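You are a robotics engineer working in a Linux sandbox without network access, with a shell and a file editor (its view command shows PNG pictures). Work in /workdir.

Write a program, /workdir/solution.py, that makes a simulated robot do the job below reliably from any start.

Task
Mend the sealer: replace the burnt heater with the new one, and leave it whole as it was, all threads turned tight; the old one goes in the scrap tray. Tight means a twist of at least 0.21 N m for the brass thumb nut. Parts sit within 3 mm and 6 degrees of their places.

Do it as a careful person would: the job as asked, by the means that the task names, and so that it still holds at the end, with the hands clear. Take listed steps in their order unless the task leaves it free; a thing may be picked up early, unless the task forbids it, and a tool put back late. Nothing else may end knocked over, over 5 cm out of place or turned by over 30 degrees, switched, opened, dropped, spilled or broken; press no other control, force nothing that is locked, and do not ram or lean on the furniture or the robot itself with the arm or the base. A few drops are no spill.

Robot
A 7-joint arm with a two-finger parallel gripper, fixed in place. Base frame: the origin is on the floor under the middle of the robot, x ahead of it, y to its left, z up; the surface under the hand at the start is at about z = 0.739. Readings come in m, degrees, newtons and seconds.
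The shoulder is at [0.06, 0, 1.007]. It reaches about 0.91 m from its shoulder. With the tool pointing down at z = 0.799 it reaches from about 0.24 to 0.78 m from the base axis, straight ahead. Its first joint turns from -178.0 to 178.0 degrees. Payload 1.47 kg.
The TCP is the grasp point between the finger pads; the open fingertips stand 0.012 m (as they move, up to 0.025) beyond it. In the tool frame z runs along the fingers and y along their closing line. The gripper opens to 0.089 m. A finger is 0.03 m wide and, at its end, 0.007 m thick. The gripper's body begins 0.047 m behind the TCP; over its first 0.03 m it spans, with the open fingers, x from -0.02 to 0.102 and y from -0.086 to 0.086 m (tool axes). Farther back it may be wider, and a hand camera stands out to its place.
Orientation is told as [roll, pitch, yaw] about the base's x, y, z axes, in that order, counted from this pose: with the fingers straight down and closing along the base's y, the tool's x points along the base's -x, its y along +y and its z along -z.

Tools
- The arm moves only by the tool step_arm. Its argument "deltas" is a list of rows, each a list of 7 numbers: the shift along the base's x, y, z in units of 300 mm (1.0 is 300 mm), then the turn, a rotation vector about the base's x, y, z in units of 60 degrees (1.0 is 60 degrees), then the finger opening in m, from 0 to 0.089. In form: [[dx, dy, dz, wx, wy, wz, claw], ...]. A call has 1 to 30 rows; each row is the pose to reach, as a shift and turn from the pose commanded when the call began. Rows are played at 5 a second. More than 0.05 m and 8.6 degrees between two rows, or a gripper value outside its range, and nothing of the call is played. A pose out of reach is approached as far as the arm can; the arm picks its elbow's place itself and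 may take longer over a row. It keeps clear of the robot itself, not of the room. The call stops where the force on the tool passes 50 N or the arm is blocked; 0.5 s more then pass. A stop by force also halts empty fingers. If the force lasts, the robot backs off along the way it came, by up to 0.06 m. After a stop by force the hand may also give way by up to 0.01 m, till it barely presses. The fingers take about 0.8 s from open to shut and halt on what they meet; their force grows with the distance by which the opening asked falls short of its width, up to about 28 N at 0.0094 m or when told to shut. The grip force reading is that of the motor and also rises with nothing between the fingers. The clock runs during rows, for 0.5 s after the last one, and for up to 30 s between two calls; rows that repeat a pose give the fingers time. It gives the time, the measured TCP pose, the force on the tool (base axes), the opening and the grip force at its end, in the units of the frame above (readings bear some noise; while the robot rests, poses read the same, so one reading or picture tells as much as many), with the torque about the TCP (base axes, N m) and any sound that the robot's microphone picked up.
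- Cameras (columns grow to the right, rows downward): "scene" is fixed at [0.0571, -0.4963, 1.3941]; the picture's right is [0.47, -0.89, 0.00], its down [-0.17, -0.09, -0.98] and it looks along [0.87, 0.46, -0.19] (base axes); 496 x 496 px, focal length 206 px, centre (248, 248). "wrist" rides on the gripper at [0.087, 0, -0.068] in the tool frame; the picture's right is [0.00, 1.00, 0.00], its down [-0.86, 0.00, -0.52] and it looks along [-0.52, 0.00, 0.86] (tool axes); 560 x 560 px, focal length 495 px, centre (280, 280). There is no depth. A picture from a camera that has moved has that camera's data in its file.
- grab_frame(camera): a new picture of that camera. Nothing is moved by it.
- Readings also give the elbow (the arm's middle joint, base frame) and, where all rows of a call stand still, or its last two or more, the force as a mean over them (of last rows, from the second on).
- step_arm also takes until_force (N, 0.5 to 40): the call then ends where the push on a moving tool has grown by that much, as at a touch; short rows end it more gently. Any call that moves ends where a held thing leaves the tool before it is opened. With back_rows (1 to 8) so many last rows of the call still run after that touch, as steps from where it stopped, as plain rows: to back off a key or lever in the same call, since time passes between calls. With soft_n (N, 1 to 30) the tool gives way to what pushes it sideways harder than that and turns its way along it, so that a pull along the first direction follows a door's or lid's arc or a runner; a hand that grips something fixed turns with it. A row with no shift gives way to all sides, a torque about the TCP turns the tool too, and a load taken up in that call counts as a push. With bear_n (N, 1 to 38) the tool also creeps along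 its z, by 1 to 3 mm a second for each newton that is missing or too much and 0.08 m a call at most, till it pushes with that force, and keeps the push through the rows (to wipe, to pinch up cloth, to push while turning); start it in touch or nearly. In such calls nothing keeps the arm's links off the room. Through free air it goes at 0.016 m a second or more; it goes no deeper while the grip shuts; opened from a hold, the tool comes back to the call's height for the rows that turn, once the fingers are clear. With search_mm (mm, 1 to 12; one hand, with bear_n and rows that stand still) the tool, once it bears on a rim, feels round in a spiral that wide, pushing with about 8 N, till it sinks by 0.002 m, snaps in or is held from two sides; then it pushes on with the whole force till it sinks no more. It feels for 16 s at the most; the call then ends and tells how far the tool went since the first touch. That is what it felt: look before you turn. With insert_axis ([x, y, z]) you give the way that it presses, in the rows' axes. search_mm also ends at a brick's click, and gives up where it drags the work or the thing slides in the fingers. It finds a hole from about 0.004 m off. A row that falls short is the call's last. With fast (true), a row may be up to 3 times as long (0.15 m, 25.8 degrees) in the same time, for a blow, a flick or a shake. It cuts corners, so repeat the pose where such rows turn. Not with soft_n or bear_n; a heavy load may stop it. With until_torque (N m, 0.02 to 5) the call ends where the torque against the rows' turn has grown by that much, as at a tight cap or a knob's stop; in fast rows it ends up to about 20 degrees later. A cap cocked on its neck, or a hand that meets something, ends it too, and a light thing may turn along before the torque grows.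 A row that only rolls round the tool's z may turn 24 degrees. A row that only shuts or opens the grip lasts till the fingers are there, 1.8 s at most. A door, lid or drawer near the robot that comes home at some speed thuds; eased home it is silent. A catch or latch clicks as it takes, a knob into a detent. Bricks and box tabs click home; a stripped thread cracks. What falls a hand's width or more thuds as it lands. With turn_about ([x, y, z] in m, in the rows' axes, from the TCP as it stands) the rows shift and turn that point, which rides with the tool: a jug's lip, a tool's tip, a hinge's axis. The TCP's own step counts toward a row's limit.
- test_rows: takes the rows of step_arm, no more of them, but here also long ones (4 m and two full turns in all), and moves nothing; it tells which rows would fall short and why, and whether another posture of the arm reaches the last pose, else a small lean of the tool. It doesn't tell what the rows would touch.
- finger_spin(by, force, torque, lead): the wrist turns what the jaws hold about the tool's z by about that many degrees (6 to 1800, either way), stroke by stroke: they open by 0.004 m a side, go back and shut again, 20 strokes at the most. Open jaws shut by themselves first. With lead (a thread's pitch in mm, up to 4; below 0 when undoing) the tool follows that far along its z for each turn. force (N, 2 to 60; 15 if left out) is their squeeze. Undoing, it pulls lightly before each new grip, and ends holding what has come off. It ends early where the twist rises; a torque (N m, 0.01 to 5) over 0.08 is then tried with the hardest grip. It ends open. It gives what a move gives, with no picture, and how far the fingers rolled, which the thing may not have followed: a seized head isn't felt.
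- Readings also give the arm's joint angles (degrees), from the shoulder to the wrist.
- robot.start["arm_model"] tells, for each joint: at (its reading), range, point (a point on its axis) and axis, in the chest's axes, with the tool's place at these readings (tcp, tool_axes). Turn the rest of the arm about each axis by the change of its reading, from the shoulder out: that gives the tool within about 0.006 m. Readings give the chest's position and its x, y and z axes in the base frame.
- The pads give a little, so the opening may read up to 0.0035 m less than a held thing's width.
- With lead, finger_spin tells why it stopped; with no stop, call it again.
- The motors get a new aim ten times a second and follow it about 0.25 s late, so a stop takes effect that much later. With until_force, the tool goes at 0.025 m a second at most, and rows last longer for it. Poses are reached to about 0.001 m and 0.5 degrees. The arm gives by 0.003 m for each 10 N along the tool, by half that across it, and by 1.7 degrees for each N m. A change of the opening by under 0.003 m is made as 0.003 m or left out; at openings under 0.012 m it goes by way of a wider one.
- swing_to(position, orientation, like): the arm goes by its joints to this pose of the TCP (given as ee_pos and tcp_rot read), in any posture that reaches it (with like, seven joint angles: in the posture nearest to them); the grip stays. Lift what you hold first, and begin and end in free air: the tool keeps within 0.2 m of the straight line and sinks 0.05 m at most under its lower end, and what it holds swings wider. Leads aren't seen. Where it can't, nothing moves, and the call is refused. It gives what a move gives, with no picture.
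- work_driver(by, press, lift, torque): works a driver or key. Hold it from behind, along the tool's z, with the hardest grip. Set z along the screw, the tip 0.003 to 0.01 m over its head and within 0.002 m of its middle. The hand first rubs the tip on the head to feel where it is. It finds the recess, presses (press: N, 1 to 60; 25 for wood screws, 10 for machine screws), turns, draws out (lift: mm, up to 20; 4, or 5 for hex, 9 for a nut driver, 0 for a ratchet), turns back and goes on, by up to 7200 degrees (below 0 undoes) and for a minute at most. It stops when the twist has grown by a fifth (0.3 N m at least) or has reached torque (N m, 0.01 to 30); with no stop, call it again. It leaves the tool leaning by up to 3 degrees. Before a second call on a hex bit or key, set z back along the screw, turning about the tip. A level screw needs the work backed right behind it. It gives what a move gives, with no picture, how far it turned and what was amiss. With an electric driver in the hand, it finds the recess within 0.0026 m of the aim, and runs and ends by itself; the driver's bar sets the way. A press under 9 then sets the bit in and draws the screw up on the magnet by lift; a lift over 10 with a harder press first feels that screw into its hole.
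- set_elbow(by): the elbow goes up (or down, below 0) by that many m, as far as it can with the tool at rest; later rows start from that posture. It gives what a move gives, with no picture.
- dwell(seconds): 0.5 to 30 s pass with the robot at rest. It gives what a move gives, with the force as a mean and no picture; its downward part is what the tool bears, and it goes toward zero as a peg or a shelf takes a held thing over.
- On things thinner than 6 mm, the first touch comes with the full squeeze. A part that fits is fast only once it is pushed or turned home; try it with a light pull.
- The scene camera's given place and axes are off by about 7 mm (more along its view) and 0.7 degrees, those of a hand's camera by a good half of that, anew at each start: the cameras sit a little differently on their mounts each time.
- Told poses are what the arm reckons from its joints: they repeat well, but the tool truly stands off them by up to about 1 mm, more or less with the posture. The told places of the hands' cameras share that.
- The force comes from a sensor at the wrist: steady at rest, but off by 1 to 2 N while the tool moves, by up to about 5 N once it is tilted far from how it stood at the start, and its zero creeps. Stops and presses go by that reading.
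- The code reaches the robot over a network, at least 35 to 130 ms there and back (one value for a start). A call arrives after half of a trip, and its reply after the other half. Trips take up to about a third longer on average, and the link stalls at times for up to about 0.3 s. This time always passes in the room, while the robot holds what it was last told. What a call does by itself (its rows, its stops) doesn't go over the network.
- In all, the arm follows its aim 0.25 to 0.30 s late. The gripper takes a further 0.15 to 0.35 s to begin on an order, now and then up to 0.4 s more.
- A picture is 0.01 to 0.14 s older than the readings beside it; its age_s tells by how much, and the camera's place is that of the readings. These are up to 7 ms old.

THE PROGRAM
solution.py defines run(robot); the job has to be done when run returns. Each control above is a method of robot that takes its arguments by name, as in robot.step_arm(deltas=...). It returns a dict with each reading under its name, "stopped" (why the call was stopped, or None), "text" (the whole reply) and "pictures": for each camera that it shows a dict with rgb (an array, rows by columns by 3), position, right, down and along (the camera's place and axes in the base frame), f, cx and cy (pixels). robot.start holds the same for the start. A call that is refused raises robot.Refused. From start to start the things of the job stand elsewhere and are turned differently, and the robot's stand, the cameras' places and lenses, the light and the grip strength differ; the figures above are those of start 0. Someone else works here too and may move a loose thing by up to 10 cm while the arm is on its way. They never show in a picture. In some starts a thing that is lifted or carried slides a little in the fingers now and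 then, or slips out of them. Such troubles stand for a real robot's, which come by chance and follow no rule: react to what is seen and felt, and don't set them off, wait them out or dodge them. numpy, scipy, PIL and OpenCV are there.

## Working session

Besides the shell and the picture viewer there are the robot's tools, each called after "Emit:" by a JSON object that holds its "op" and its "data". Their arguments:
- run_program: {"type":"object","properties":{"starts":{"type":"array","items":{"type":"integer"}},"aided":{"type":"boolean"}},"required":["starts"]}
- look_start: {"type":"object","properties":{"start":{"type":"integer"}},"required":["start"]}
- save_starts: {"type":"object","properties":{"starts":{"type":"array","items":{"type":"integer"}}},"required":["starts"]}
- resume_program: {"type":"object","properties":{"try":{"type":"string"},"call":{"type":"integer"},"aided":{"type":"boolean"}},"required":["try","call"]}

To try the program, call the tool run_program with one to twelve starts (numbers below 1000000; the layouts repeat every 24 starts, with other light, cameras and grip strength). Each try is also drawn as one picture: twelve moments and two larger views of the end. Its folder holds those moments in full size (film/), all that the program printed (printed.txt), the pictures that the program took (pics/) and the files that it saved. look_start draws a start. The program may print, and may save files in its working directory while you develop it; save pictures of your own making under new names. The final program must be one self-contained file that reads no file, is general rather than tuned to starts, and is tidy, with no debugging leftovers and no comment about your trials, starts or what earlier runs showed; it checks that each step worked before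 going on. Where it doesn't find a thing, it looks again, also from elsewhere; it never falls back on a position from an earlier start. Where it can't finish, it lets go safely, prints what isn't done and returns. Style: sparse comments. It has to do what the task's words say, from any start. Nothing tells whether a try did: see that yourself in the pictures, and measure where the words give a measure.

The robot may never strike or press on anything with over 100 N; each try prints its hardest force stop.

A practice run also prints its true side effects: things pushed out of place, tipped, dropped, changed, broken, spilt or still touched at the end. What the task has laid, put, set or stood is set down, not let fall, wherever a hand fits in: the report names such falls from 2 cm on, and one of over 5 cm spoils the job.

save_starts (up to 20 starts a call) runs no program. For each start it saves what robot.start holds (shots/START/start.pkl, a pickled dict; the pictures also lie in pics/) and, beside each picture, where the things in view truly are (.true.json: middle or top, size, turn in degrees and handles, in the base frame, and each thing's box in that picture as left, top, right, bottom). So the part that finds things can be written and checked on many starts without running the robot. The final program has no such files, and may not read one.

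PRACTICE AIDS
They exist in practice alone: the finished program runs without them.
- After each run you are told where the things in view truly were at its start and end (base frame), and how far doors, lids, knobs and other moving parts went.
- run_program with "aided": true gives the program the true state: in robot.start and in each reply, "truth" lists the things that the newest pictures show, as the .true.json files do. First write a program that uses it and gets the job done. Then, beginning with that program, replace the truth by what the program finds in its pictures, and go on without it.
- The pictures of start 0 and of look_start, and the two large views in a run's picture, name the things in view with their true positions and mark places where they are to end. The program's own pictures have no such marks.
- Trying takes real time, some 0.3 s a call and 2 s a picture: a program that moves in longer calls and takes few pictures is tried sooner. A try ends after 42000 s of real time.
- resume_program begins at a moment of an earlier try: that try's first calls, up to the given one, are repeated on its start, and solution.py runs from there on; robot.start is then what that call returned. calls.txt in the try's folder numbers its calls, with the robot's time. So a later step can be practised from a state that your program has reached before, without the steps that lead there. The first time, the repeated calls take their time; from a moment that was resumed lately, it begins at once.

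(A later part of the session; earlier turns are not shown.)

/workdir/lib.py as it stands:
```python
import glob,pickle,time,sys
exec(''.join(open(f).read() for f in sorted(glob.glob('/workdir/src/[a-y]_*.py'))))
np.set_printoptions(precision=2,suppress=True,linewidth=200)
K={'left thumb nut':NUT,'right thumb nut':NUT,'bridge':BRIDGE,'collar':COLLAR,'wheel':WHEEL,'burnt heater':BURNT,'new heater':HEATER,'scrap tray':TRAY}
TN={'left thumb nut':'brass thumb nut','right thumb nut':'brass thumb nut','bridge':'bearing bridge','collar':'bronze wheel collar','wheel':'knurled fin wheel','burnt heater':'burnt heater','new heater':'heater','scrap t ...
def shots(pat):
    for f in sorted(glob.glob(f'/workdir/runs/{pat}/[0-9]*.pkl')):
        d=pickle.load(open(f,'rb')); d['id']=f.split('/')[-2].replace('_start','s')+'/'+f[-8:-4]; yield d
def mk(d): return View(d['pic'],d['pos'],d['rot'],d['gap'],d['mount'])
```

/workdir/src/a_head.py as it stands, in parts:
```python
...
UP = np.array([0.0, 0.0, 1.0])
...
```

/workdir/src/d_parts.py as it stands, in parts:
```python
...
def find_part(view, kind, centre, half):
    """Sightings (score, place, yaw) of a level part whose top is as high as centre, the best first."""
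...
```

```bash
cd /workdir && grep -v "unscrew\.\(stroke\|jaws\|settle\|close_on\)\|screw_on\.\(stroke\|jaws\|settle\)" runs/008_start13/log.txt | cut -c1-170 | sed -n 30,140p
```

```text
30 t38 prepare.measure_sealer.look_from.travel p-99.4,-0.4,185.0 r0.0,0.1,46.9 F-0.1,0.1,0.1 T0.03,0.01,0.00 g88.9 q-3,58,75  
31 LOOK prepare.measure_sealer.look_from None
32 t40 prepare.measure_sealer.look_from.travel p100.4,-0.4,185.4 r0.1,0.1,46.9 F-0.1,0.1,-0.1 T0.02,0.00,0.00 g88.9 q-2,67,93  
33 LOOK prepare.measure_sealer.look_from None
34 t41 prepare.measure_sealer.travel p40.5,-50.3,270.3 r0.0,0.0,46.9 F0.1,0.1,0.1 T0.00,0.02,0.00 g88.9 q-4,74,87  
35 t46 prepare.measure_sealer.travel p39.9,-50.1,270.8 r0.1,0.1,-164.2 F0.1,-0.1,0.6 T-0.03,-0.01,0.00 g88.9 q18,74,-56  
36 t47 prepare.measure_sealer.travel p41.1,-50.3,270.1 r-0.1,0.0,-132.9 F0.1,0.0,-0.1 T-0.02,0.01,0.00 g88.9 q25,74,-86  
37 t49 prepare.measure_sealer.look_from.travel p40.3,-10.6,270.0 r0.0,-0.1,-133.0 F-0.0,0.1,0.1 T0.01,0.01,0.00 g88.9 q24,56,-86  
38 LOOK prepare.measure_sealer.look_from None
39 t50 prepare.measure_sealer.look_from.travel p100.4,-0.4,184.8 r0.0,-0.1,-133.0 F-0.1,0.1,0.2 T0.02,0.01,0.00 g88.9 q23,66,-79  
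40 LOOK prepare.measure_sealer.look_from None
41 t53 prepare.measure_sealer.look_from.travel p-99.5,-0.8,185.6 r0.0,0.0,-133.0 F0.1,0.1,0.0 T0.00,0.01,0.00 g88.9 q19,58,-98  
42 LOOK prepare.measure_sealer.look_from None
43 t55 prepare.measure_sealer.travel p1.2,-0.5,185.2 r0.0,-0.1,-132.9 F-0.1,0.2,-0.1 T0.03,0.02,0.00 g0.0 q23,66,-88  
44 t56 prepare.measure_sealer.settle.travel p0.7,-0.3,153.8 r-0.1,-0.1,-132.9 F-0.1,0.1,-0.2 T0.02,0.01,0.00 g0.0 q23,70,-88  
45 t57 prepare.measure_sealer.settle.travel p-0.7,-0.2,152.7 r0.0,-0.1,-133.4 F-0.3,0.1,0.0 T0.04,0.00,-0.01 g0.0 q23,70,-87  
46 t58 prepare.measure_sealer.settle.travel p0.9,0.7,153.5 r-0.1,-0.1,-133.4 F-0.0,0.1,0.1 T0.01,0.02,-0.01 g0.0 q23,69,-87  
47 t58 prepare.measure_sealer.settle.travel p-0.4,-0.2,153.6 r-0.1,0.4,-132.9 F0.1,0.0,-0.1 T-0.01,0.01,0.00 g0.0 q23,70,-88  
48 t61 prepare.measure_sealer p-0.4,-0.1,147.2 r-0.1,0.4,-132.9 F-0.1,-0.1,0.5 T0.04,0.01,0.00 g0.0 q23,70,-88  stopped in row 12: the force on the tool changed by as muc
49 t63 prepare.measure_sealer.travel p0.3,-0.1,184.5 r-0.1,-0.1,-133.4 F-0.1,0.1,0.1 T0.03,0.00,0.00 g0.0 q23,66,-88  
50 t65 prepare.measure_sealer.travel p-0.5,-60.0,199.7 r0.2,-0.3,-133.4 F0.0,-0.1,-0.1 T-0.01,0.00,0.00 g88.9 q24,87,-89  
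51 t78 unscrew.go_over p76.2,-14.1,199.9 r0.1,-0.4,77.0 F-0.0,0.1,0.0 T0.02,0.02,-0.01 g88.9 q0,71,61  
52 t80 unscrew.go_over p100.4,0.1,179.8 r0.1,0.0,29.8 F-0.0,0.1,0.0 T0.02,0.03,0.00 g88.9 q-8,68,108  
53 t82 unscrew.reach_down.settle.travel p100.1,0.1,176.5 r0.1,0.0,29.8 F0.1,0.2,0.0 T0.01,0.02,0.00 g46.1 q-8,68,108  
54 t84 unscrew.reach_down p100.0,0.2,149.7 r0.1,0.0,29.8 F-0.1,0.2,0.1 T0.03,0.02,0.01 g46.1 q-6,71,108  
55 t85 unscrew.reach_down.settle.travel p100.0,0.0,149.5 r0.1,0.0,29.8 F-0.1,-0.0,0.0 T0.01,-0.01,0.00 g46.1 q-6,71,108  
137 LOOK unscrew left thumb nut true-held nut [-0.2  0.5 -0.5] yaw 46.0 tilt 0
138 t198 unscrew p100.1,0.1,156.5 r-0.2,0.1,-109.9 F0.1,0.4,-0.7 T0.03,0.02,-0.01 g29.5 q32,69,-98  stopped in row 6: the force on the tool changed by as much as 
149 LOOK unscrew left thumb nut true-held nut [ 0.5  0.1 -0.7] yaw -94.0 tilt 0
150 t214 unscrew p99.6,0.0,161.7 r0.0,0.1,-109.9 F-2.6,1.3,-1.6 T-0.05,0.01,-0.01 g28.8 q31,69,-99  
151 t215 unscrew.draw_off p101.0,-0.0,172.9 r0.1,0.2,-109.9 F-0.1,0.1,-0.7 T0.01,0.01,0.00 g28.8 q31,68,-99  
152 t216 unscrew.draw_off p100.7,0.1,172.8 r0.1,0.2,-109.9 F0.1,0.1,-0.5 T0.00,0.01,0.00 g28.8 q31,68,-99  
153 LOOK unscrew.draw_off left thumb nut true-held nut [ 0.4  0.5 -0.5] yaw -94.0 tilt 0
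154 t221 lay_aside.set_down.go_over p145.5,-102.3,186.1 r0.2,0.1,101.7 F-0.2,0.1,-0.6 T0.04,-0.01,0.00 g28.8 q10,100,46  
155 t224 lay_aside.set_down.go_over p161.3,-139.6,66.6 r0.2,0.0,46.7 F-0.1,0.1,-0.6 T0.03,-0.01,0.01 g28.8 q7,116,104  
156 t225 lay_aside.set_down.settle.travel p161.3,-139.6,66.8 r0.2,0.0,46.7 F-0.1,-0.1,-0.6 T0.01,-0.02,0.00 g28.8 q7,115,104  
157 t226 lay_aside.set_down.settle.travel p161.3,-139.6,66.8 r0.2,0.0,46.7 F0.0,0.0,-0.6 T-0.01,-0.01,0.00 g28.8 q7,115,104  
158 t227 lay_aside.set_down.settle.travel p160.7,-140.7,66.4 r-0.2,-0.5,46.2 F-0.1,0.1,-0.6 T0.03,0.00,0.00 g28.8 q7,116,103  
159 t228 lay_aside.set_down.settle.travel p160.5,-139.5,67.5 r-0.3,0.0,46.7 F0.0,-0.1,-0.7 T-0.01,-0.01,0.01 g28.8 q7,116,104  
160 LOOK lay_aside.set_down left thumb nut true-held nut [-0.4 -0.8 -0.8] yaw 63.0 tilt 0
161 t230 lay_aside.set_down p161.4,-140.1,32.2 r-0.3,0.0,46.7 F-0.3,-0.0,-0.5 T0.03,-0.03,0.01 g28.8 q6,117,104  
162 t232 lay_aside.set_down p161.1,-140.2,27.0 r-0.2,0.0,46.7 F-0.3,-0.0,0.2 T0.04,-0.01,0.00 g28.8 q6,117,104  stopped in row 9: the force on the tool changed by as much
163 t233 lay_aside.set_down.jaws p161.1,-140.2,26.9 r-0.2,0.0,46.7 F-0.4,0.1,-0.1 T0.05,-0.02,0.00 g45.4 q6,117,104  
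164 t235 lay_aside.set_down.travel p161.1,-139.9,76.8 r-0.2,0.0,46.7 F-0.2,-0.1,-0.1 T0.02,-0.01,0.00 g45.4 q6,116,103  
165 t238 unscrew.go_over p-99.4,0.3,178.9 r0.3,-0.2,12.7 F-0.3,-0.0,-0.1 T0.04,-0.03,0.01 g45.4 q-6,58,108  
166 t239 unscrew.reach_down.settle.travel p-99.5,0.4,175.6 r0.3,-0.2,12.7 F-0.3,-0.0,-0.1 T0.03,-0.04,0.00 g45.4 q-6,59,108  
167 t240 unscrew.reach_down.settle.travel p-100.5,0.6,176.9 r-0.1,0.2,12.7 F-0.1,-0.0,-0.1 T0.02,-0.01,0.00 g45.4 q-6,59,108  
168 t241 unscrew.reach_down.settle.travel p-99.5,-0.5,176.3 r0.2,-0.2,12.7 F0.0,0.0,0.1 T0.01,0.00,0.00 g45.4 q-6,59,108  
169 t242 unscrew.reach_down.settle.travel p-100.9,-0.3,176.1 r-0.1,0.2,12.7 F-0.1,0.1,0.0 T0.03,0.00,0.00 g45.4 q-6,59,108  
170 t244 unscrew.reach_down p-100.8,0.3,149.4 r-0.1,0.2,12.7 F-0.1,-0.0,0.1 T0.01,-0.01,0.00 g45.4 q-6,62,108  
171 t245 unscrew.reach_down.settle.travel p-100.8,0.2,149.1 r-0.1,0.2,12.7 F-0.1,0.1,0.1 T0.02,0.00,0.00 g45.4 q-6,63,108  
172 t246 unscrew.reach_down.settle.travel p-99.6,0.3,149.0 r-0.1,0.2,12.7 F-0.3,0.3,-0.1 T0.05,0.00,0.00 g45.4 q-6,63,108  
173 t246 unscrew.reach_down.settle.travel p-99.7,0.2,149.0 r0.3,-0.2,12.7 F-0.1,0.2,0.0 T0.03,0.01,0.00 g45.4 q-6,62,108  
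174 t247 unscrew.reach_down.settle.travel p-100.4,-1.3,149.7 r-0.5,-0.2,12.7 F-0.2,-0.2,0.5 T0.00,-0.04,0.00 g45.4 q-6,64,108  
257 LOOK unscrew right thumb nut true-held nut [ 0.1  0.7 -0.4] yaw 27.0 tilt 0
258 t360 unscrew p-100.5,0.3,156.6 r-0.2,-0.4,-127.2 F-0.9,0.5,-0.3 T0.04,0.05,0.03 g29.9 q28,61,-100  stopped in row 7: the force on the tool changed by as much as 
269 LOOK unscrew right thumb nut true-held nut [-0.3  0.7  0.3] yaw -113.0 tilt 0
270 t376 unscrew p-99.7,0.1,162.2 r0.4,0.1,-127.4 F0.0,0.0,-0.7 T0.01,0.01,0.00 g29.2 q28,62,-100  
271 t378 unscrew.draw_off p-99.6,-0.6,173.3 r0.4,0.1,-127.4 F-0.1,0.1,-0.7 T0.02,0.01,0.00 g29.2 q28,60,-101  
272 t379 unscrew.draw_off p-99.8,-0.7,173.0 r0.4,0.1,-127.4 F-0.1,0.1,-0.7 T0.03,0.00,0.00 g29.2 q28,60,-101  
273 LOOK unscrew.draw_off right thumb nut true-held nut [0.  0.6 0.1] yaw -113.0 tilt 0
274 t384 lay_aside.set_down.go_over p-194.4,-15.6,185.6 r0.4,0.3,85.3 F0.1,0.1,-0.6 T0.01,0.04,0.01 g29.2 q2,49,30  
275 t387 lay_aside.set_down.go_over p-219.7,-20.8,66.9 r0.4,0.4,46.6 F0.1,-0.1,-0.2 T-0.02,-0.01,0.00 g28.8 q-3,59,65  
276 t388 lay_aside.set_down.settle.travel p-219.6,-20.7,67.0 r0.4,0.4,46.6 F-0.0,0.1,-0.5 T0.01,0.01,0.00 g28.8 q-3,58,65  
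277 t388 lay_aside.set_down.settle.travel p-219.5,-19.3,66.9 r0.4,0.4,46.6 F0.0,0.0,-0.7 T0.01,0.01,0.00 g28.8 q-3,58,65  
278 t389 lay_aside.set_down.settle.travel p-220.6,-20.1,67.7 r0.4,0.4,46.6 F0.1,0.2,-0.4 T0.01,0.03,0.00 g28.8 q-3,58,65  
279 t390 lay_aside.set_down.settle.travel p-220.5,-20.1,67.9 r0.4,0.4,46.6 F0.1,0.1,-0.6 T0.01,0.03,0.00 g28.8 q-3,58,65  
280 LOOK lay_aside.set_down right thumb nut true-held nut [-0.6 -0.1  0. ] yaw 61.0 tilt 0
281 t392 lay_aside.set_down p-220.6,-19.5,32.2 r0.4,0.4,46.6 F0.1,0.1,-0.4 T0.00,0.02,0.01 g28.8 q-3,59,65  
282 t395 lay_aside.set_down p-220.6,-19.5,27.6 r0.4,0.4,46.6 F0.1,0.2,0.4 T0.01,0.01,0.00 g28.8 q-3,59,65  stopped in row 10: the force on the tool changed by as much as
283 t396 lay_aside.set_down.jaws p-220.6,-19.5,27.5 r0.4,0.4,46.6 F-0.0,0.1,0.0 T0.02,0.03,0.00 g45.4 q-3,59,65  
284 t398 lay_aside.set_down.travel p-220.0,-20.9,76.5 r0.4,0.4,46.6 F0.1,-0.1,-0.5 T-0.01,0.01,-0.01 g45.4 q-4,58,65  
285 t401 lift_off.go_over p0.7,-0.5,179.7 r-0.3,-0.2,46.2 F0.1,0.1,-0.1 T0.01,0.02,0.00 g88.6 q-1,68,85  
286 LOOK lift_off bridge
287 t403 lift_off.reach_down.settle.travel p0.5,-0.5,179.6 r-0.3,-0.2,46.2 F0.0,0.0,-0.1 T0.00,0.01,0.00 g43.6 q-1,68,85  
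288 t404 lift_off.reach_down.settle.travel p-0.5,-0.2,181.0 r0.2,-0.1,46.7 F0.0,0.0,0.0 T0.00,0.00,-0.01 g43.6 q-1,66,84  
289 t404 lift_off.reach_down.settle.travel p0.6,0.4,180.7 r0.2,-0.1,46.7 F0.1,0.0,0.0 T0.00,0.02,0.00 g43.6 q-1,66,84  
290 t405 lift_off.reach_down.settle.travel p-0.5,-0.2,180.5 r-0.3,-0.2,46.2 F-0.1,0.1,0.0 T0.03,0.00,0.00 g43.6 q-1,68,84  
291 t408 lift_off.reach_down p-0.8,0.1,137.6 r-0.2,-0.2,46.2 F0.1,0.3,0.0 T0.02,0.05,0.00 g43.6 q-2,72,84  
292 t409 lift_off.reach_down.settle.travel p-0.8,0.1,138.0 r-0.3,-0.2,46.2 F0.1,0.2,-0.1 T0.01,0.03,0.00 g43.6 q-2,72,84  
293 t410 lift_off.reach_down.settle.travel p0.6,-1.0,137.9 r0.2,0.3,46.7 F0.0,-0.3,-0.1 T-0.02,-0.02,-0.01 g43.6 q-2,72,84  
294 t411 lift_off.reach_down.settle.travel p0.1,0.9,139.4 r-0.1,0.1,46.5 F0.1,0.3,0.6 T0.02,0.02,0.00 g43.6 q-2,71,84  
295 t412 lift_off.reach_down.settle.travel p0.0,0.1,137.7 r0.0,0.1,46.6 F-0.1,0.1,0.0 T0.03,0.00,0.00 g43.6 q-2,72,84  
296 t414 lift_off.close_on.jaws p0.0,-0.6,137.9 r-0.1,0.1,46.6 F0.1,1.3,-0.1 T-0.01,0.01,-0.04 g28.1 q-2,72,84  
297 LOOK lift_off bridge true-held bridge [-0.4 -0.6 -1. ] yaw -133.0 tilt 0
298 t417 lift_off.draw_off p-0.3,-0.4,171.6 r0.0,0.1,46.6 F-0.0,0.1,-1.8 T0.03,0.01,0.00 g28.1 q-2,68,84  
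299 t418 lift_off.draw_off p-0.3,-0.4,171.3 r0.0,0.1,46.6 F-0.0,0.1,-1.6 T0.02,0.01,0.00 g28.1 q-2,68,84  
300 LOOK lift_off.draw_off bridge true-held bridge [-0.7 -0.5 -0.6] yaw -133.0 tilt 0
301 t422 lay_aside.set_down.go_over p-40.3,-160.7,66.3 r0.0,0.1,46.5 F-0.0,0.1,-1.6 T0.02,0.02,0.00 g28.1 q-3,121,78  
302 t423 lay_aside.set_down.settle.travel p-40.3,-160.7,66.5 r0.0,0.1,46.6 F-0.0,0.1,-1.5 T0.02,0.02,0.00 g28.1 q-3,121,78  
303 t424 lay_aside.set_down.settle.travel p-40.2,-159.5,65.8 r0.0,0.1,46.6 F-0.1,-0.1,-1.6 T0.02,-0.01,0.00 g28.1 q-3,120,78  
304 t424 lay_aside.set_down.settle.travel p-40.3,-160.7,65.8 r-0.5,0.1,46.6 F0.1,-0.3,-1.3 T-0.02,0.00,0.00 g28.1 q-3,121,77  
305 t425 lay_aside.set_down.settle.travel p-40.0,-159.7,65.8 r0.0,0.1,46.6 F-0.1,0.1,-1.8 T0.03,0.00,0.00 g28.1 q-3,120,78  
306 LOOK lay_aside.set_down bridge true-held bridge [-0.9 -0.2 -1.1] yaw -133.0 tilt 0
307 t428 lay_aside.set_down p-39.8,-160.0,30.4 r0.0,0.1,46.6 F0.1,0.2,-1.7 T0.03,0.03,-0.01 g28.1 q-3,121,77  
308 t430 lay_aside.set_down p-40.2,-159.8,25.4 r0.0,0.1,46.6 F-0.1,-0.4,0.0 T0.04,-0.03,0.00 g28.1 q-3,121,77  stopped in row 10: the force on the tool changed by as much
309 t431 lay_aside.set_down.jaws p-40.2,-159.8,25.4 r0.0,0.1,46.6 F-0.1,0.1,-0.1 T0.03,0.00,0.00 g43.6 q-3,121,77  
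310 t433 lay_aside.set_down.travel p-39.7,-159.9,75.6 r0.0,0.1,46.6 F0.1,0.1,-0.3 T0.01,0.01,-0.01 g43.6 q-4,120,77  
311 t436 lift_off.go_over p34.6,0.0,179.7 r-0.1,0.1,46.5 F-0.1,-0.1,-0.1 T0.01,-0.01,-0.01 g88.9 q-1,68,88  
312 LOOK lift_off collar
313 t437 lift_off.reach_down.settle.travel p34.8,-0.1,161.3 r-0.2,0.0,46.5 F-0.1,-0.1,0.0 T0.01,-0.02,-0.01 g47.9 q-1,71,87  
314 t438 lift_off.reach_down.settle.travel p34.8,-0.1,161.6 r0.3,0.0,46.5 F-0.1,-0.1,-0.1 T0.01,-0.02,0.00 g47.9 q-1,70,88  
315 t438 lift_off.reach_down.settle.travel p34.5,-0.1,161.7 r-0.2,0.0,46.5 F-0.1,0.1,0.0 T0.04,0.00,-0.01 g47.9 q-1,71,87  
316 t441 lift_off.reach_down p33.7,0.3,125.3 r-0.2,0.0,46.5 F0.1,-0.1,-0.1 T-0.01,0.00,-0.01 g47.9 q-1,74,87  
317 t442 lift_off.reach_down.settle.travel p33.9,0.3,125.7 r-0.2,0.0,46.5 F0.1,-0.1,0.0 T0.01,0.01,-0.01 g47.9 q-1,74,87  
318 t443 lift_off.reach_down.settle.travel p35.0,0.0,125.8 r-0.2,0.0,46.6 F0.1,0.1,0.0 T0.00,0.01,0.00 g47.9 q-1,74,87  
319 t444 lift_off.reach_down.settle.travel p35.0,-0.0,125.8 r0.3,0.0,46.6 F0.2,-0.1,0.0 T-0.01,0.02,-0.01 g47.9 q-1,73,87  
320 t444 lift_off.reach_down.settle.travel p33.6,0.1,124.8 r0.3,0.0,46.5 F0.2,-0.1,0.0 T-0.01,0.03,-0.01 g47.9 q-1,73,87  
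321 t447 lift_off.close_on.jaws p33.9,0.1,125.4 r0.1,0.0,46.5 F0.0,-0.1,-0.1 T0.01,-0.01,0.00 g32.0 q-1,73,87  
322 LOOK lift_off collar true-held collar [-0.6 -0.1  0. ] yaw -133.0 tilt 0
323 t449 lift_off.draw_off p34.1,-0.1,154.5 r0.1,0.0,46.5 F0.1,-0.1,-0.6 T-0.02,0.00,-0.01 g32.0 q-2,71,87  
```

View /workdir/start0/pics/000_scene.png

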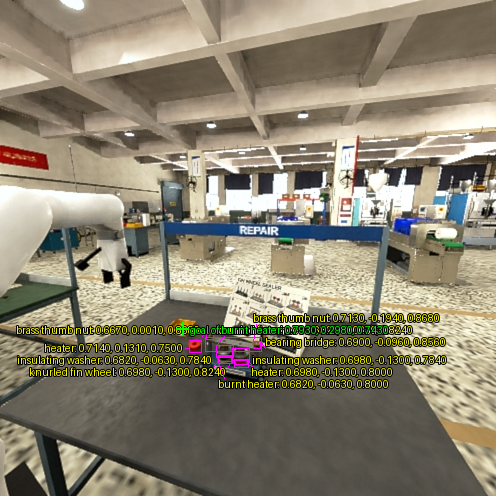

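```bash
cd /workdir && cat pm.py; grep LOOK runs/008_start0/log.txt | cut -c1-110 | head -60; grep -v "stroke\|settle\|jaws" runs/008_start13/log.txt | cut -c1-170 | sed -n '/fit.slide_on/p' | head -40
```

```text
import sys,pickle,numpy as np
from PIL import Image,ImageDraw
run,cols,scale=sys.argv[1],int(sys.argv[2]),float(sys.argv[3])
names=sys.argv[4:]
w=int(560*scale)
W=Image.new('RGB',(w*cols,w*((len(names)+cols-1)//cols)))
for i,n in enumerate(names):
    d=pickle.load(open(f'{run}/{n}.pkl','rb'))
    m=Image.fromarray(np.asarray(d['pic']['rgb'])).rotate(180).resize((w,w),Image.LANCZOS)
    ImageDraw.Draw(m).text((4,w-14),n,fill=(0,255,0))
    W.paste(m,((i%cols)*w,(i//cols)*w))
W.save('pics/m1.png')
4 LOOK prepare.survey None
7 LOOK prepare.survey None
10 LOOK prepare.survey None
13 LOOK prepare.survey None
16 LOOK prepare.survey None
19 LOOK prepare.survey None
22 LOOK prepare.survey None
26 LOOK prepare.measure_sealer.look_from None
29 LOOK prepare.measure_sealer.look_from None
31 LOOK prepare.measure_sealer.look_from None
33 LOOK prepare.measure_sealer.look_from None
38 LOOK prepare.measure_sealer.look_from None
40 LOOK prepare.measure_sealer.look_from None
42 LOOK prepare.measure_sealer.look_from None
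138 LOOK unscrew left thumb nut true-held nut [-0.3 -0.5 -0.5] yaw 104.0 tilt 0
150 LOOK unscrew left thumb nut true-held nut [-0.3  0.5 -0.9] yaw -36.0 tilt 0
154 LOOK unscrew.draw_off left thumb nut true-held nut [ 0.   0.3 -0.5] yaw -36.0 tilt 0
158 LOOK lay_aside.set_down left thumb nut true-held nut [-0.6  0.3  0. ] yaw 137.0 tilt 0
257 LOOK unscrew right thumb nut true-held nut [-0.7  0.  -0.4] yaw 99.0 tilt 0
269 LOOK unscrew right thumb nut true-held nut [-0.1 -0.6  0. ] yaw -41.0 tilt 0
273 LOOK unscrew.draw_off right thumb nut true-held nut [-0.2 -0.1 -0.6] yaw -41.0 tilt 0
280 LOOK lay_aside.set_down right thumb nut true-held nut [-0.5  0.2 -0.4] yaw 148.0 tilt 1
286 LOOK lift_off bridge
297 LOOK lift_off bridge true-held bridge [-0.5 -0.3 -0.8] yaw -77.0 tilt 0
300 LOOK lift_off.draw_off bridge true-held bridge [-0.  -0.3 -0.4] yaw -77.0 tilt 0
306 LOOK lay_aside.set_down bridge true-held bridge [-0.6 -0.6 -0.2] yaw -77.0 tilt 0
312 LOOK lift_off collar
323 LOOK lift_off collar true-held collar [-0.   0.2 -0.8] yaw -77.0 tilt 0
326 LOOK lift_off.draw_off collar true-held collar [-0.  -0.1 -0.8] yaw -77.0 tilt 0
332 LOOK lay_aside.set_down collar true-held collar [-0.1  0.1 -0.4] yaw -77.0 tilt 0
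338 LOOK lift_off wheel
346 LOOK lift_off wheel true-held wheel [-0.   0.5 -0.3] yaw -77.0 tilt 0
349 LOOK lift_off.draw_off wheel true-held wheel [-0.2 -0.3  0. ] yaw -77.0 tilt 0
355 LOOK lay_aside.set_down wheel true-held wheel [ 0.1 -0.4 -0.1] yaw -77.0 tilt 0
361 LOOK lift_off burnt heater
369 LOOK lift_off burnt heater true-held old [-0.   0.3 -0.8] yaw -77.0 tilt 0
372 LOOK lift_off.draw_off burnt heater true-held old [-1.  -0.3  0. ] yaw -77.0 tilt 0
378 LOOK scrap.lay_aside.set_down burnt heater true-held old [-0.2 -0.4  0.1] yaw -77.0 tilt 0
385 LOOK scrap.pick_up.sight burnt heater
396 LOOK scrap.pick_up burnt heater true-held old [-0.  -0.4 -0.8] yaw -77.0 tilt 0
404 t569 fit.slide_on.go_over p37.4,0.3,161.8 r-0.3,17.8,46.7 F0.1,0.1,-2.1 T0.01,0.02,-0.02 g54.7 q-14,71,95  
409 LOOK fit.slide_on new heater true-held heater [-0.2 -0.1 -0.2] yaw -132.0 tilt 0
410 t580 fit.slide_on p36.9,-0.1,118.3 r-0.4,17.8,46.2 F0.1,0.4,-1.8 T0.03,0.04,-0.03 g54.7 q-14,75,97  
411 t586 fit.slide_on p37.4,-0.2,82.9 r-0.4,17.8,46.2 F-0.4,0.5,-1.8 T0.09,0.02,-0.04 g54.7 q-13,76,98  
412 t588 fit.slide_on p37.4,0.5,77.8 r-0.3,18.0,46.4 F0.0,-0.1,4.9 T0.17,0.14,0.00 g54.7 q-13,76,98  
413 LOOK fit.slide_on new heater true-held heater [ 0.1 -0.4  0.1] yaw -131.0 tilt 0
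426 t610 fit.slide_on.go_over p34.7,0.0,171.8 r0.2,-0.2,46.5 F-0.1,0.4,-3.7 T0.04,0.03,-0.02 g36.0 q-11,69,84  
429 LOOK fit.slide_on wheel true-held wheel [-0.6 -0.4 -0.4] yaw -133.0 tilt 0
430 t618 fit.slide_on p34.6,0.4,129.7 r0.1,-0.3,46.5 F-0.1,-0.1,-3.4 T0.05,0.03,-0.01 g36.0 q-11,73,84  
431 t623 fit.slide_on p34.7,0.2,110.5 r0.1,-0.2,46.4 F0.1,0.2,-1.8 T0.02,0.02,-0.01 g36.0 q-11,74,83  stopped in row 20: the force on the tool changed by as much as
432 LOOK fit.slide_on wheel true-held wheel [-0.5 -0.1 -0.5] yaw -133.0 tilt 0
448 t646 fit.slide_on.go_over p34.7,-0.5,159.4 r-0.2,0.0,46.4 F0.3,0.3,-0.3 T0.02,0.06,-0.01 g32.0 q-12,71,84  
451 LOOK fit.slide_on collar true-held collar [-0.   0.3 -0.8] yaw -133.0 tilt 0
452 t654 fit.slide_on p34.5,0.3,125.5 r-0.3,0.0,46.4 F0.2,-2.1,5.4 T0.07,0.05,0.00 g32.0 q-12,74,83  
453 LOOK fit.slide_on collar true-held collar [ 0.  -0.5 -0.1] yaw -133.0 tilt 0
471 t678 fit.slide_on.go_over p-0.7,0.1,177.6 r0.3,0.0,46.3 F0.1,0.1,-1.3 T0.01,0.04,-0.02 g28.1 q-14,66,80  
476 LOOK fit.slide_on bridge true-held bridge [-0.3  0.  -0.8] yaw -133.0 tilt 0
477 t688 fit.slide_on p-0.6,0.6,138.2 r0.3,0.0,46.7 F0.1,0.7,3.3 T0.03,0.03,-0.03 g28.1 q-14,70,79  
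478 t689 fit.slide_on p-0.6,0.6,138.2 r0.3,0.0,46.7 F0.2,-0.2,4.6 T0.06,0.05,-0.01 g28.1 q-14,70,79  
479 LOOK fit.slide_on bridge true-held bridge [ 0.  -0.2 -1.2] yaw -133.0 tilt 0
```

```bash
cd /workdir && python3 pm.py runs/008_start0 3 0.9 0013 0016 0026 0154 0300 0349
```

```text
(no output)
```

View /workdir/pics/m1.png

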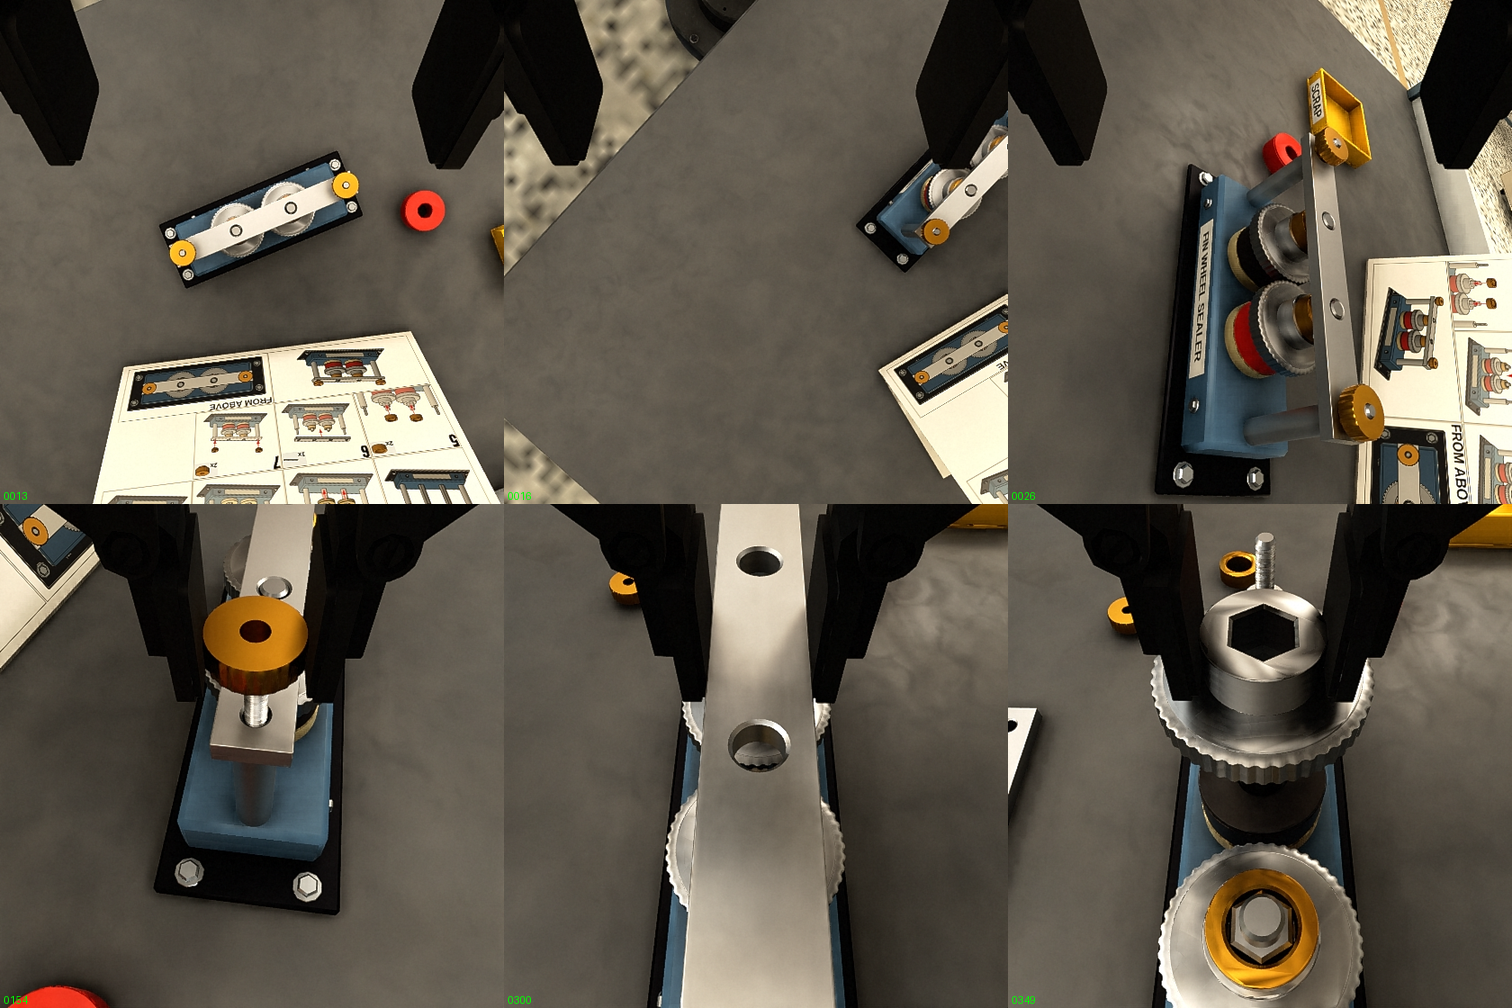

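```bash
cd /workdir && cp -r src src_draft1 && cat > t4.py <<'EOF'
from lib import *
pat=sys.argv[1]
for d in shots(pat):
    if not d['part'] or not d['truth']: continue
    name=d['part']; kind=K[name]
    if 'tray' in name: pass
    v=mk(d)
    ts=[t for t in d['truth'] if t['name']==TN[name]]
    if not ts: print(d['id'],d['where'],name,'no truth'); continue
    t=min(ts,key=lambda t:np.linalg.norm(np.array(t.get('centre',t.get('top')))-d['pos']))
    c=np.array(t['centre'])+UP*kind.size[2]/2 if 'centre' in t else np.array(t['top'])
    t0=time.time(); f=find_part(v,kind,c,0.04); dt=time.time()-t0
    print(d['id'],d['where'][-22:].ljust(22),name[-6:],' | '.join(f"{s:.2f} {sh:.2f} {np.round((p-c)[:2]*1000,1)}" for s,p,y,sh in f[:2]),f'{dt:.2f}s')
EOF
python3 t4.py '008_start13' | cut -c1-130
```

```text
008s13/0137 unscrew                mb nut 0.51 0.71 [-0.2  0.8] 0.13s
008s13/0149 unscrew                mb nut 0.50 0.78 [0.  0.2] 0.12s
008s13/0153 unscrew.draw_off       mb nut 0.53 0.65 [-0.4 -0.3] 0.12s
008s13/0160 lay_aside.set_down     mb nut 0.64 0.82 [-1.7 -0.6] 0.12s
008s13/0257 unscrew                mb nut 0.58 0.81 [-0.2  1. ] 0.11s
008s13/0269 unscrew                mb nut 0.57 0.69 [-0.6  0.6] 0.11s
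008s13/0273 unscrew.draw_off       mb nut 0.56 0.71 [-0.6  0.7] 0.12s
008s13/0280 lay_aside.set_down     mb nut 0.59 0.64 [-0.3 -0.2] 0.12s
008s13/0286 lift_off               bridge 0.55 0.72 [-0.8 -0.9] | 0.39 0.70 [17.1 18.1] 0.36s
008s13/0297 lift_off               bridge 0.33 0.43 [-1.8 -0.7] | 0.29 0.44 [-48.8 -50.4] 0.41s
008s13/0300 lift_off.draw_off      bridge 0.38 0.55 [-1.6 -0.7] | 0.30 0.39 [-48.9 -50.3] 0.44s
008s13/0306 lay_aside.set_down     bridge 0.38 0.50 [-1.6 -1. ] | 0.33 0.48 [-48.3 -50.9] 0.36s
008s13/0312 lift_off               collar 0.64 0.85 [-0.6 -0.3] 0.06s
008s13/0322 lift_off               collar 0.27 0.61 [-0.4 -0.1] 0.11s
008s13/0325 lift_off.draw_off      collar 0.47 0.78 [-0.9 -0.4] 0.11s
008s13/0330 lay_aside.set_down     collar 0.46 0.74 [-0.6 -0.4] 0.13s
008s13/0336 lift_off               wheel 0.56 0.80 [-0.8 -0.6] | 0.26 0.62 [ -4.9 -19.1] 0.19s
008s13/0345 lift_off               wheel 0.40 0.79 [-0.7 -0.8] | 0.29 0.68 [-11.  -21.8] 0.19s
008s13/0348 lift_off.draw_off      wheel 0.57 0.88 [-0.2 -0.1] | 0.31 0.58 [-32.4 -36.8] 0.20s
008s13/0354 lay_aside.set_down     wheel 0.58 0.84 [-0.7 -0.5] | 0.30 0.68 [-12.8 -24.4] 0.20s
008s13/0360 lift_off               heater 0.54 0.77 [-0.4 -0.5] 0.08s
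008s13/0371 lift_off               heater 0.26 0.70 [-0.6 -0.8] | 0.23 0.55 [-27.  -28.7] 0.17s
008s13/0374 lift_off.draw_off      heater 0.52 0.80 [-1.7 -1.4] | 0.21 0.72 [ -8.9 -15.4] 0.15s
008s13/0378 scrap.sight            p tray 0.82 0.93 [-1.3  0.2] | 0.38 0.82 [ 9.9 29.6] 0.53s
008s13/0384 scrap.set_down         heater 0.54 0.87 [0.2 1.1] 0.14s
008s13/0391 fit.pick_up.sight      heater 0.82 0.81 [-0.4 -0.3] 0.09s
008s13/0402 fit.pick_up            heater 0.68 0.93 [ 0.1 -1.2] 0.14s
008s13/0409 fit.slide_on           heater 0.61 0.73 [-0.8 -0.7] 0.11s
008s13/0413 fit.slide_on           heater 0.37 0.75 [-0.6  0. ] 0.12s
008s13/0418 fit.pick_up.sight      wheel 0.73 0.80 [-0.3 -0.6] | 0.27 0.69 [ -9.5 -26.1] 0.15s
008s13/0424 fit.pick_up            wheel 0.60 0.76 [-0.6 -1.2] | 0.33 0.63 [-12.5 -25.3] 0.17s
008s13/0429 fit.slide_on           wheel 0.60 0.89 [-0.9 -0.5] | 0.31 0.55 [-12.5 -24.6] 0.17s
008s13/0432 fit.slide_on           wheel 0.38 0.81 [-0.6 -0.9] | 0.28 0.50 [-12.1 -22. ] 0.17s
008s13/0437 fit.pick_up.sight      collar 0.73 0.95 [0.2 0.4] 0.06s
008s13/0446 fit.pick_up            collar 0.49 0.65 [-0.9 -1.1] 0.12s
008s13/0451 fit.slide_on           collar 0.49 0.78 [-0.5 -1. ] 0.12s
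008s13/0453 fit.slide_on           collar 0.28 0.75 [-0.4 -0. ] 0.13s
008s13/0458 fit.pick_up.sight      bridge 0.78 0.72 [-0.8  0.4] | 0.61 0.68 [45.7 49.6] 0.34s
008s13/0469 fit.pick_up            bridge 0.44 0.50 [-1.5 -1. ] | 0.36 0.52 [-47.8 -50.4] 0.34s
008s13/0476 fit.slide_on           bridge 0.38 0.47 [-1.9 -0.9] | 0.31 0.39 [-47.5 -51.1] 0.34s
008s13/0479 fit.slide_on           bridge 0.34 0.49 [-1.6 -0.5] | 0.27 0.38 [-48.7 -50.8] 0.33s
008s13/0484 screw_on.pick_up.sight mb nut 0.84 0.80 [-0.7  0.1] 0.05s
008s13/0495 screw_on.pick_up       mb nut 0.64 0.70 [-0.8 -0.6] 0.11s
008s13/0503 screw_on.slide_on      mb nut 0.53 0.59 [-0.2  0.5] 0.11s
008s13/0505 screw_on.slide_on      mb nut 0.51 0.65 [-0.7  0.2] 0.10s
008s13/0508 screw_on               mb nut 0.55 0.62 [-1.3 -0.4] | 0.22 0.55 [-18.3  35.6] 0.10s
008s13/0519 screw_on               mb nut 0.56 0.67 [-0.8 -0.3] | 0.21 0.53 [-19.3  35.7] 0.10s
008s13/0530 screw_on               mb nut 0.51 0.63 [-0.7 -0. ] | 0.21 0.44 [-16.7  40. ] 0.11s
008s13/0592 screw_on               mb nut 0.45 0.71 [-0.7 -0.2] 0.12s
008s13/0605 screw_on               mb nut  0.11s
008s13/0610 screw_on.pick_up.sight mb nut 0.83 0.82 [-0.4  0.3] 0.05s
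```

```bash
cd /workdir && python3 pm.py runs/008_start13 4 0.68 0605 0592 0453 0413 0469 0371 0432 0384; sed -n 588,608p runs/008_start13/log.txt | cut -c1-150
```

```text
588 t848 screw_on.settle.travel p99.9,-0.1,149.5 r0.0,0.0,-110.0 F0.4,0.1,0.3 T-0.03,0.06,-0.02 g38.9 q10,71,-107  
589 t850 screw_on.jaws p100.0,0.0,149.6 r0.0,0.0,-110.0 F0.5,1.1,0.2 T-0.02,0.00,-0.01 g28.8 q10,71,-107  
590 t856 screw_on.stroke p100.1,0.1,149.1 r0.1,0.1,103.3 F0.2,-0.3,0.4 T-0.03,0.01,-0.01 g28.8 q-14,71,32  
591 t858 screw_on.stroke p100.1,0.1,149.0 r0.2,0.1,71.2 F0.5,0.6,0.1 T0.14,0.30,-0.14 g28.8 q-20,71,62  stopped in row 9: the torque grew by the amoun
592 LOOK screw_on left thumb nut true-held nut [ 0.  -0.5 -0.3] yaw -94.0 tilt 0
593 t859 screw_on.jaws p100.1,0.1,149.0 r0.2,0.1,71.8 F0.1,0.1,0.1 T0.00,0.03,-0.02 g38.2 q-20,71,61  
594 t863 screw_on.settle.travel p100.1,-0.2,149.2 r0.1,-0.1,160.5 F0.1,0.0,0.3 T-0.01,0.03,-0.02 g38.2 q-4,71,-22  
595 t863 screw_on.settle.travel p100.1,-0.2,149.1 r0.1,-0.1,160.4 F0.1,0.0,0.3 T-0.01,0.03,-0.02 g38.2 q-4,71,-22  
596 t864 screw_on.settle.travel p100.0,-0.1,149.1 r-0.4,0.1,159.9 F0.1,0.1,0.0 T0.00,0.03,-0.02 g38.2 q-4,71,-22  
597 t865 screw_on.settle.travel p99.7,-0.1,149.0 r0.1,-0.1,159.9 F0.1,-0.1,0.2 T-0.02,0.02,-0.01 g38.2 q-4,71,-21  
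598 t866 screw_on p99.7,-0.1,149.1 r0.1,-0.1,159.9 F0.1,0.0,0.1 T-0.01,0.03,-0.02 g38.2 q-4,71,-21  
599 t868 screw_on.close_on.jaws p100.0,-0.2,149.1 r0.1,-0.1,159.9 F0.6,0.2,0.2 T0.16,-0.01,-0.02 g29.2 q-4,71,-21  
600 t869 screw_on.stroke p100.0,-0.1,149.1 r0.1,-0.1,158.3 F0.4,-0.2,0.2 T0.11,-0.05,0.08 g29.2 q-5,71,-20  
601 t870 screw_on.stroke p100.0,-0.2,149.1 r0.0,-0.1,156.6 F0.4,-0.1,0.1 T0.03,-0.05,0.34 g29.2 q-5,71,-18  
602 t871 screw_on.stroke p100.0,-0.2,149.1 r0.0,-0.1,154.4 F-0.1,0.1,0.2 T0.10,-0.05,0.25 g29.2 q-5,71,-16  
603 t872 screw_on.stroke p100.0,-0.1,149.1 r0.0,-0.1,153.0 F-0.4,0.2,0.2 T0.01,0.06,0.39 g29.2 q-6,71,-15  
604 t872 screw_on.stroke p100.0,-0.1,149.0 r0.1,-0.1,150.8 F-0.4,0.3,0.2 T0.05,-0.03,0.48 g29.2 q-6,71,-13  
605 LOOK screw_on left thumb nut true-held nut [ 0.5  0.  -0.6] yaw -101.0 tilt 0
606 t874 screw_on.let_go.jaws p100.1,-0.0,149.1 r0.0,-0.1,149.8 F0.2,0.1,0.1 T-0.01,0.04,-0.02 g43.2 q-6,71,-12  
607 t875 screw_on.let_go.travel p99.0,0.6,177.4 r0.1,-0.1,149.8 F0.4,-0.1,-0.1 T-0.04,0.04,-0.02 g43.2 q-6,68,-12  
608 t880 screw_on.pick_up.go_over p-220.5,-19.6,87.6 r0.2,0.0,46.7 F0.2,-0.1,0.5 T0.00,0.03,-0.01 g88.6 q-24,56,57  
```

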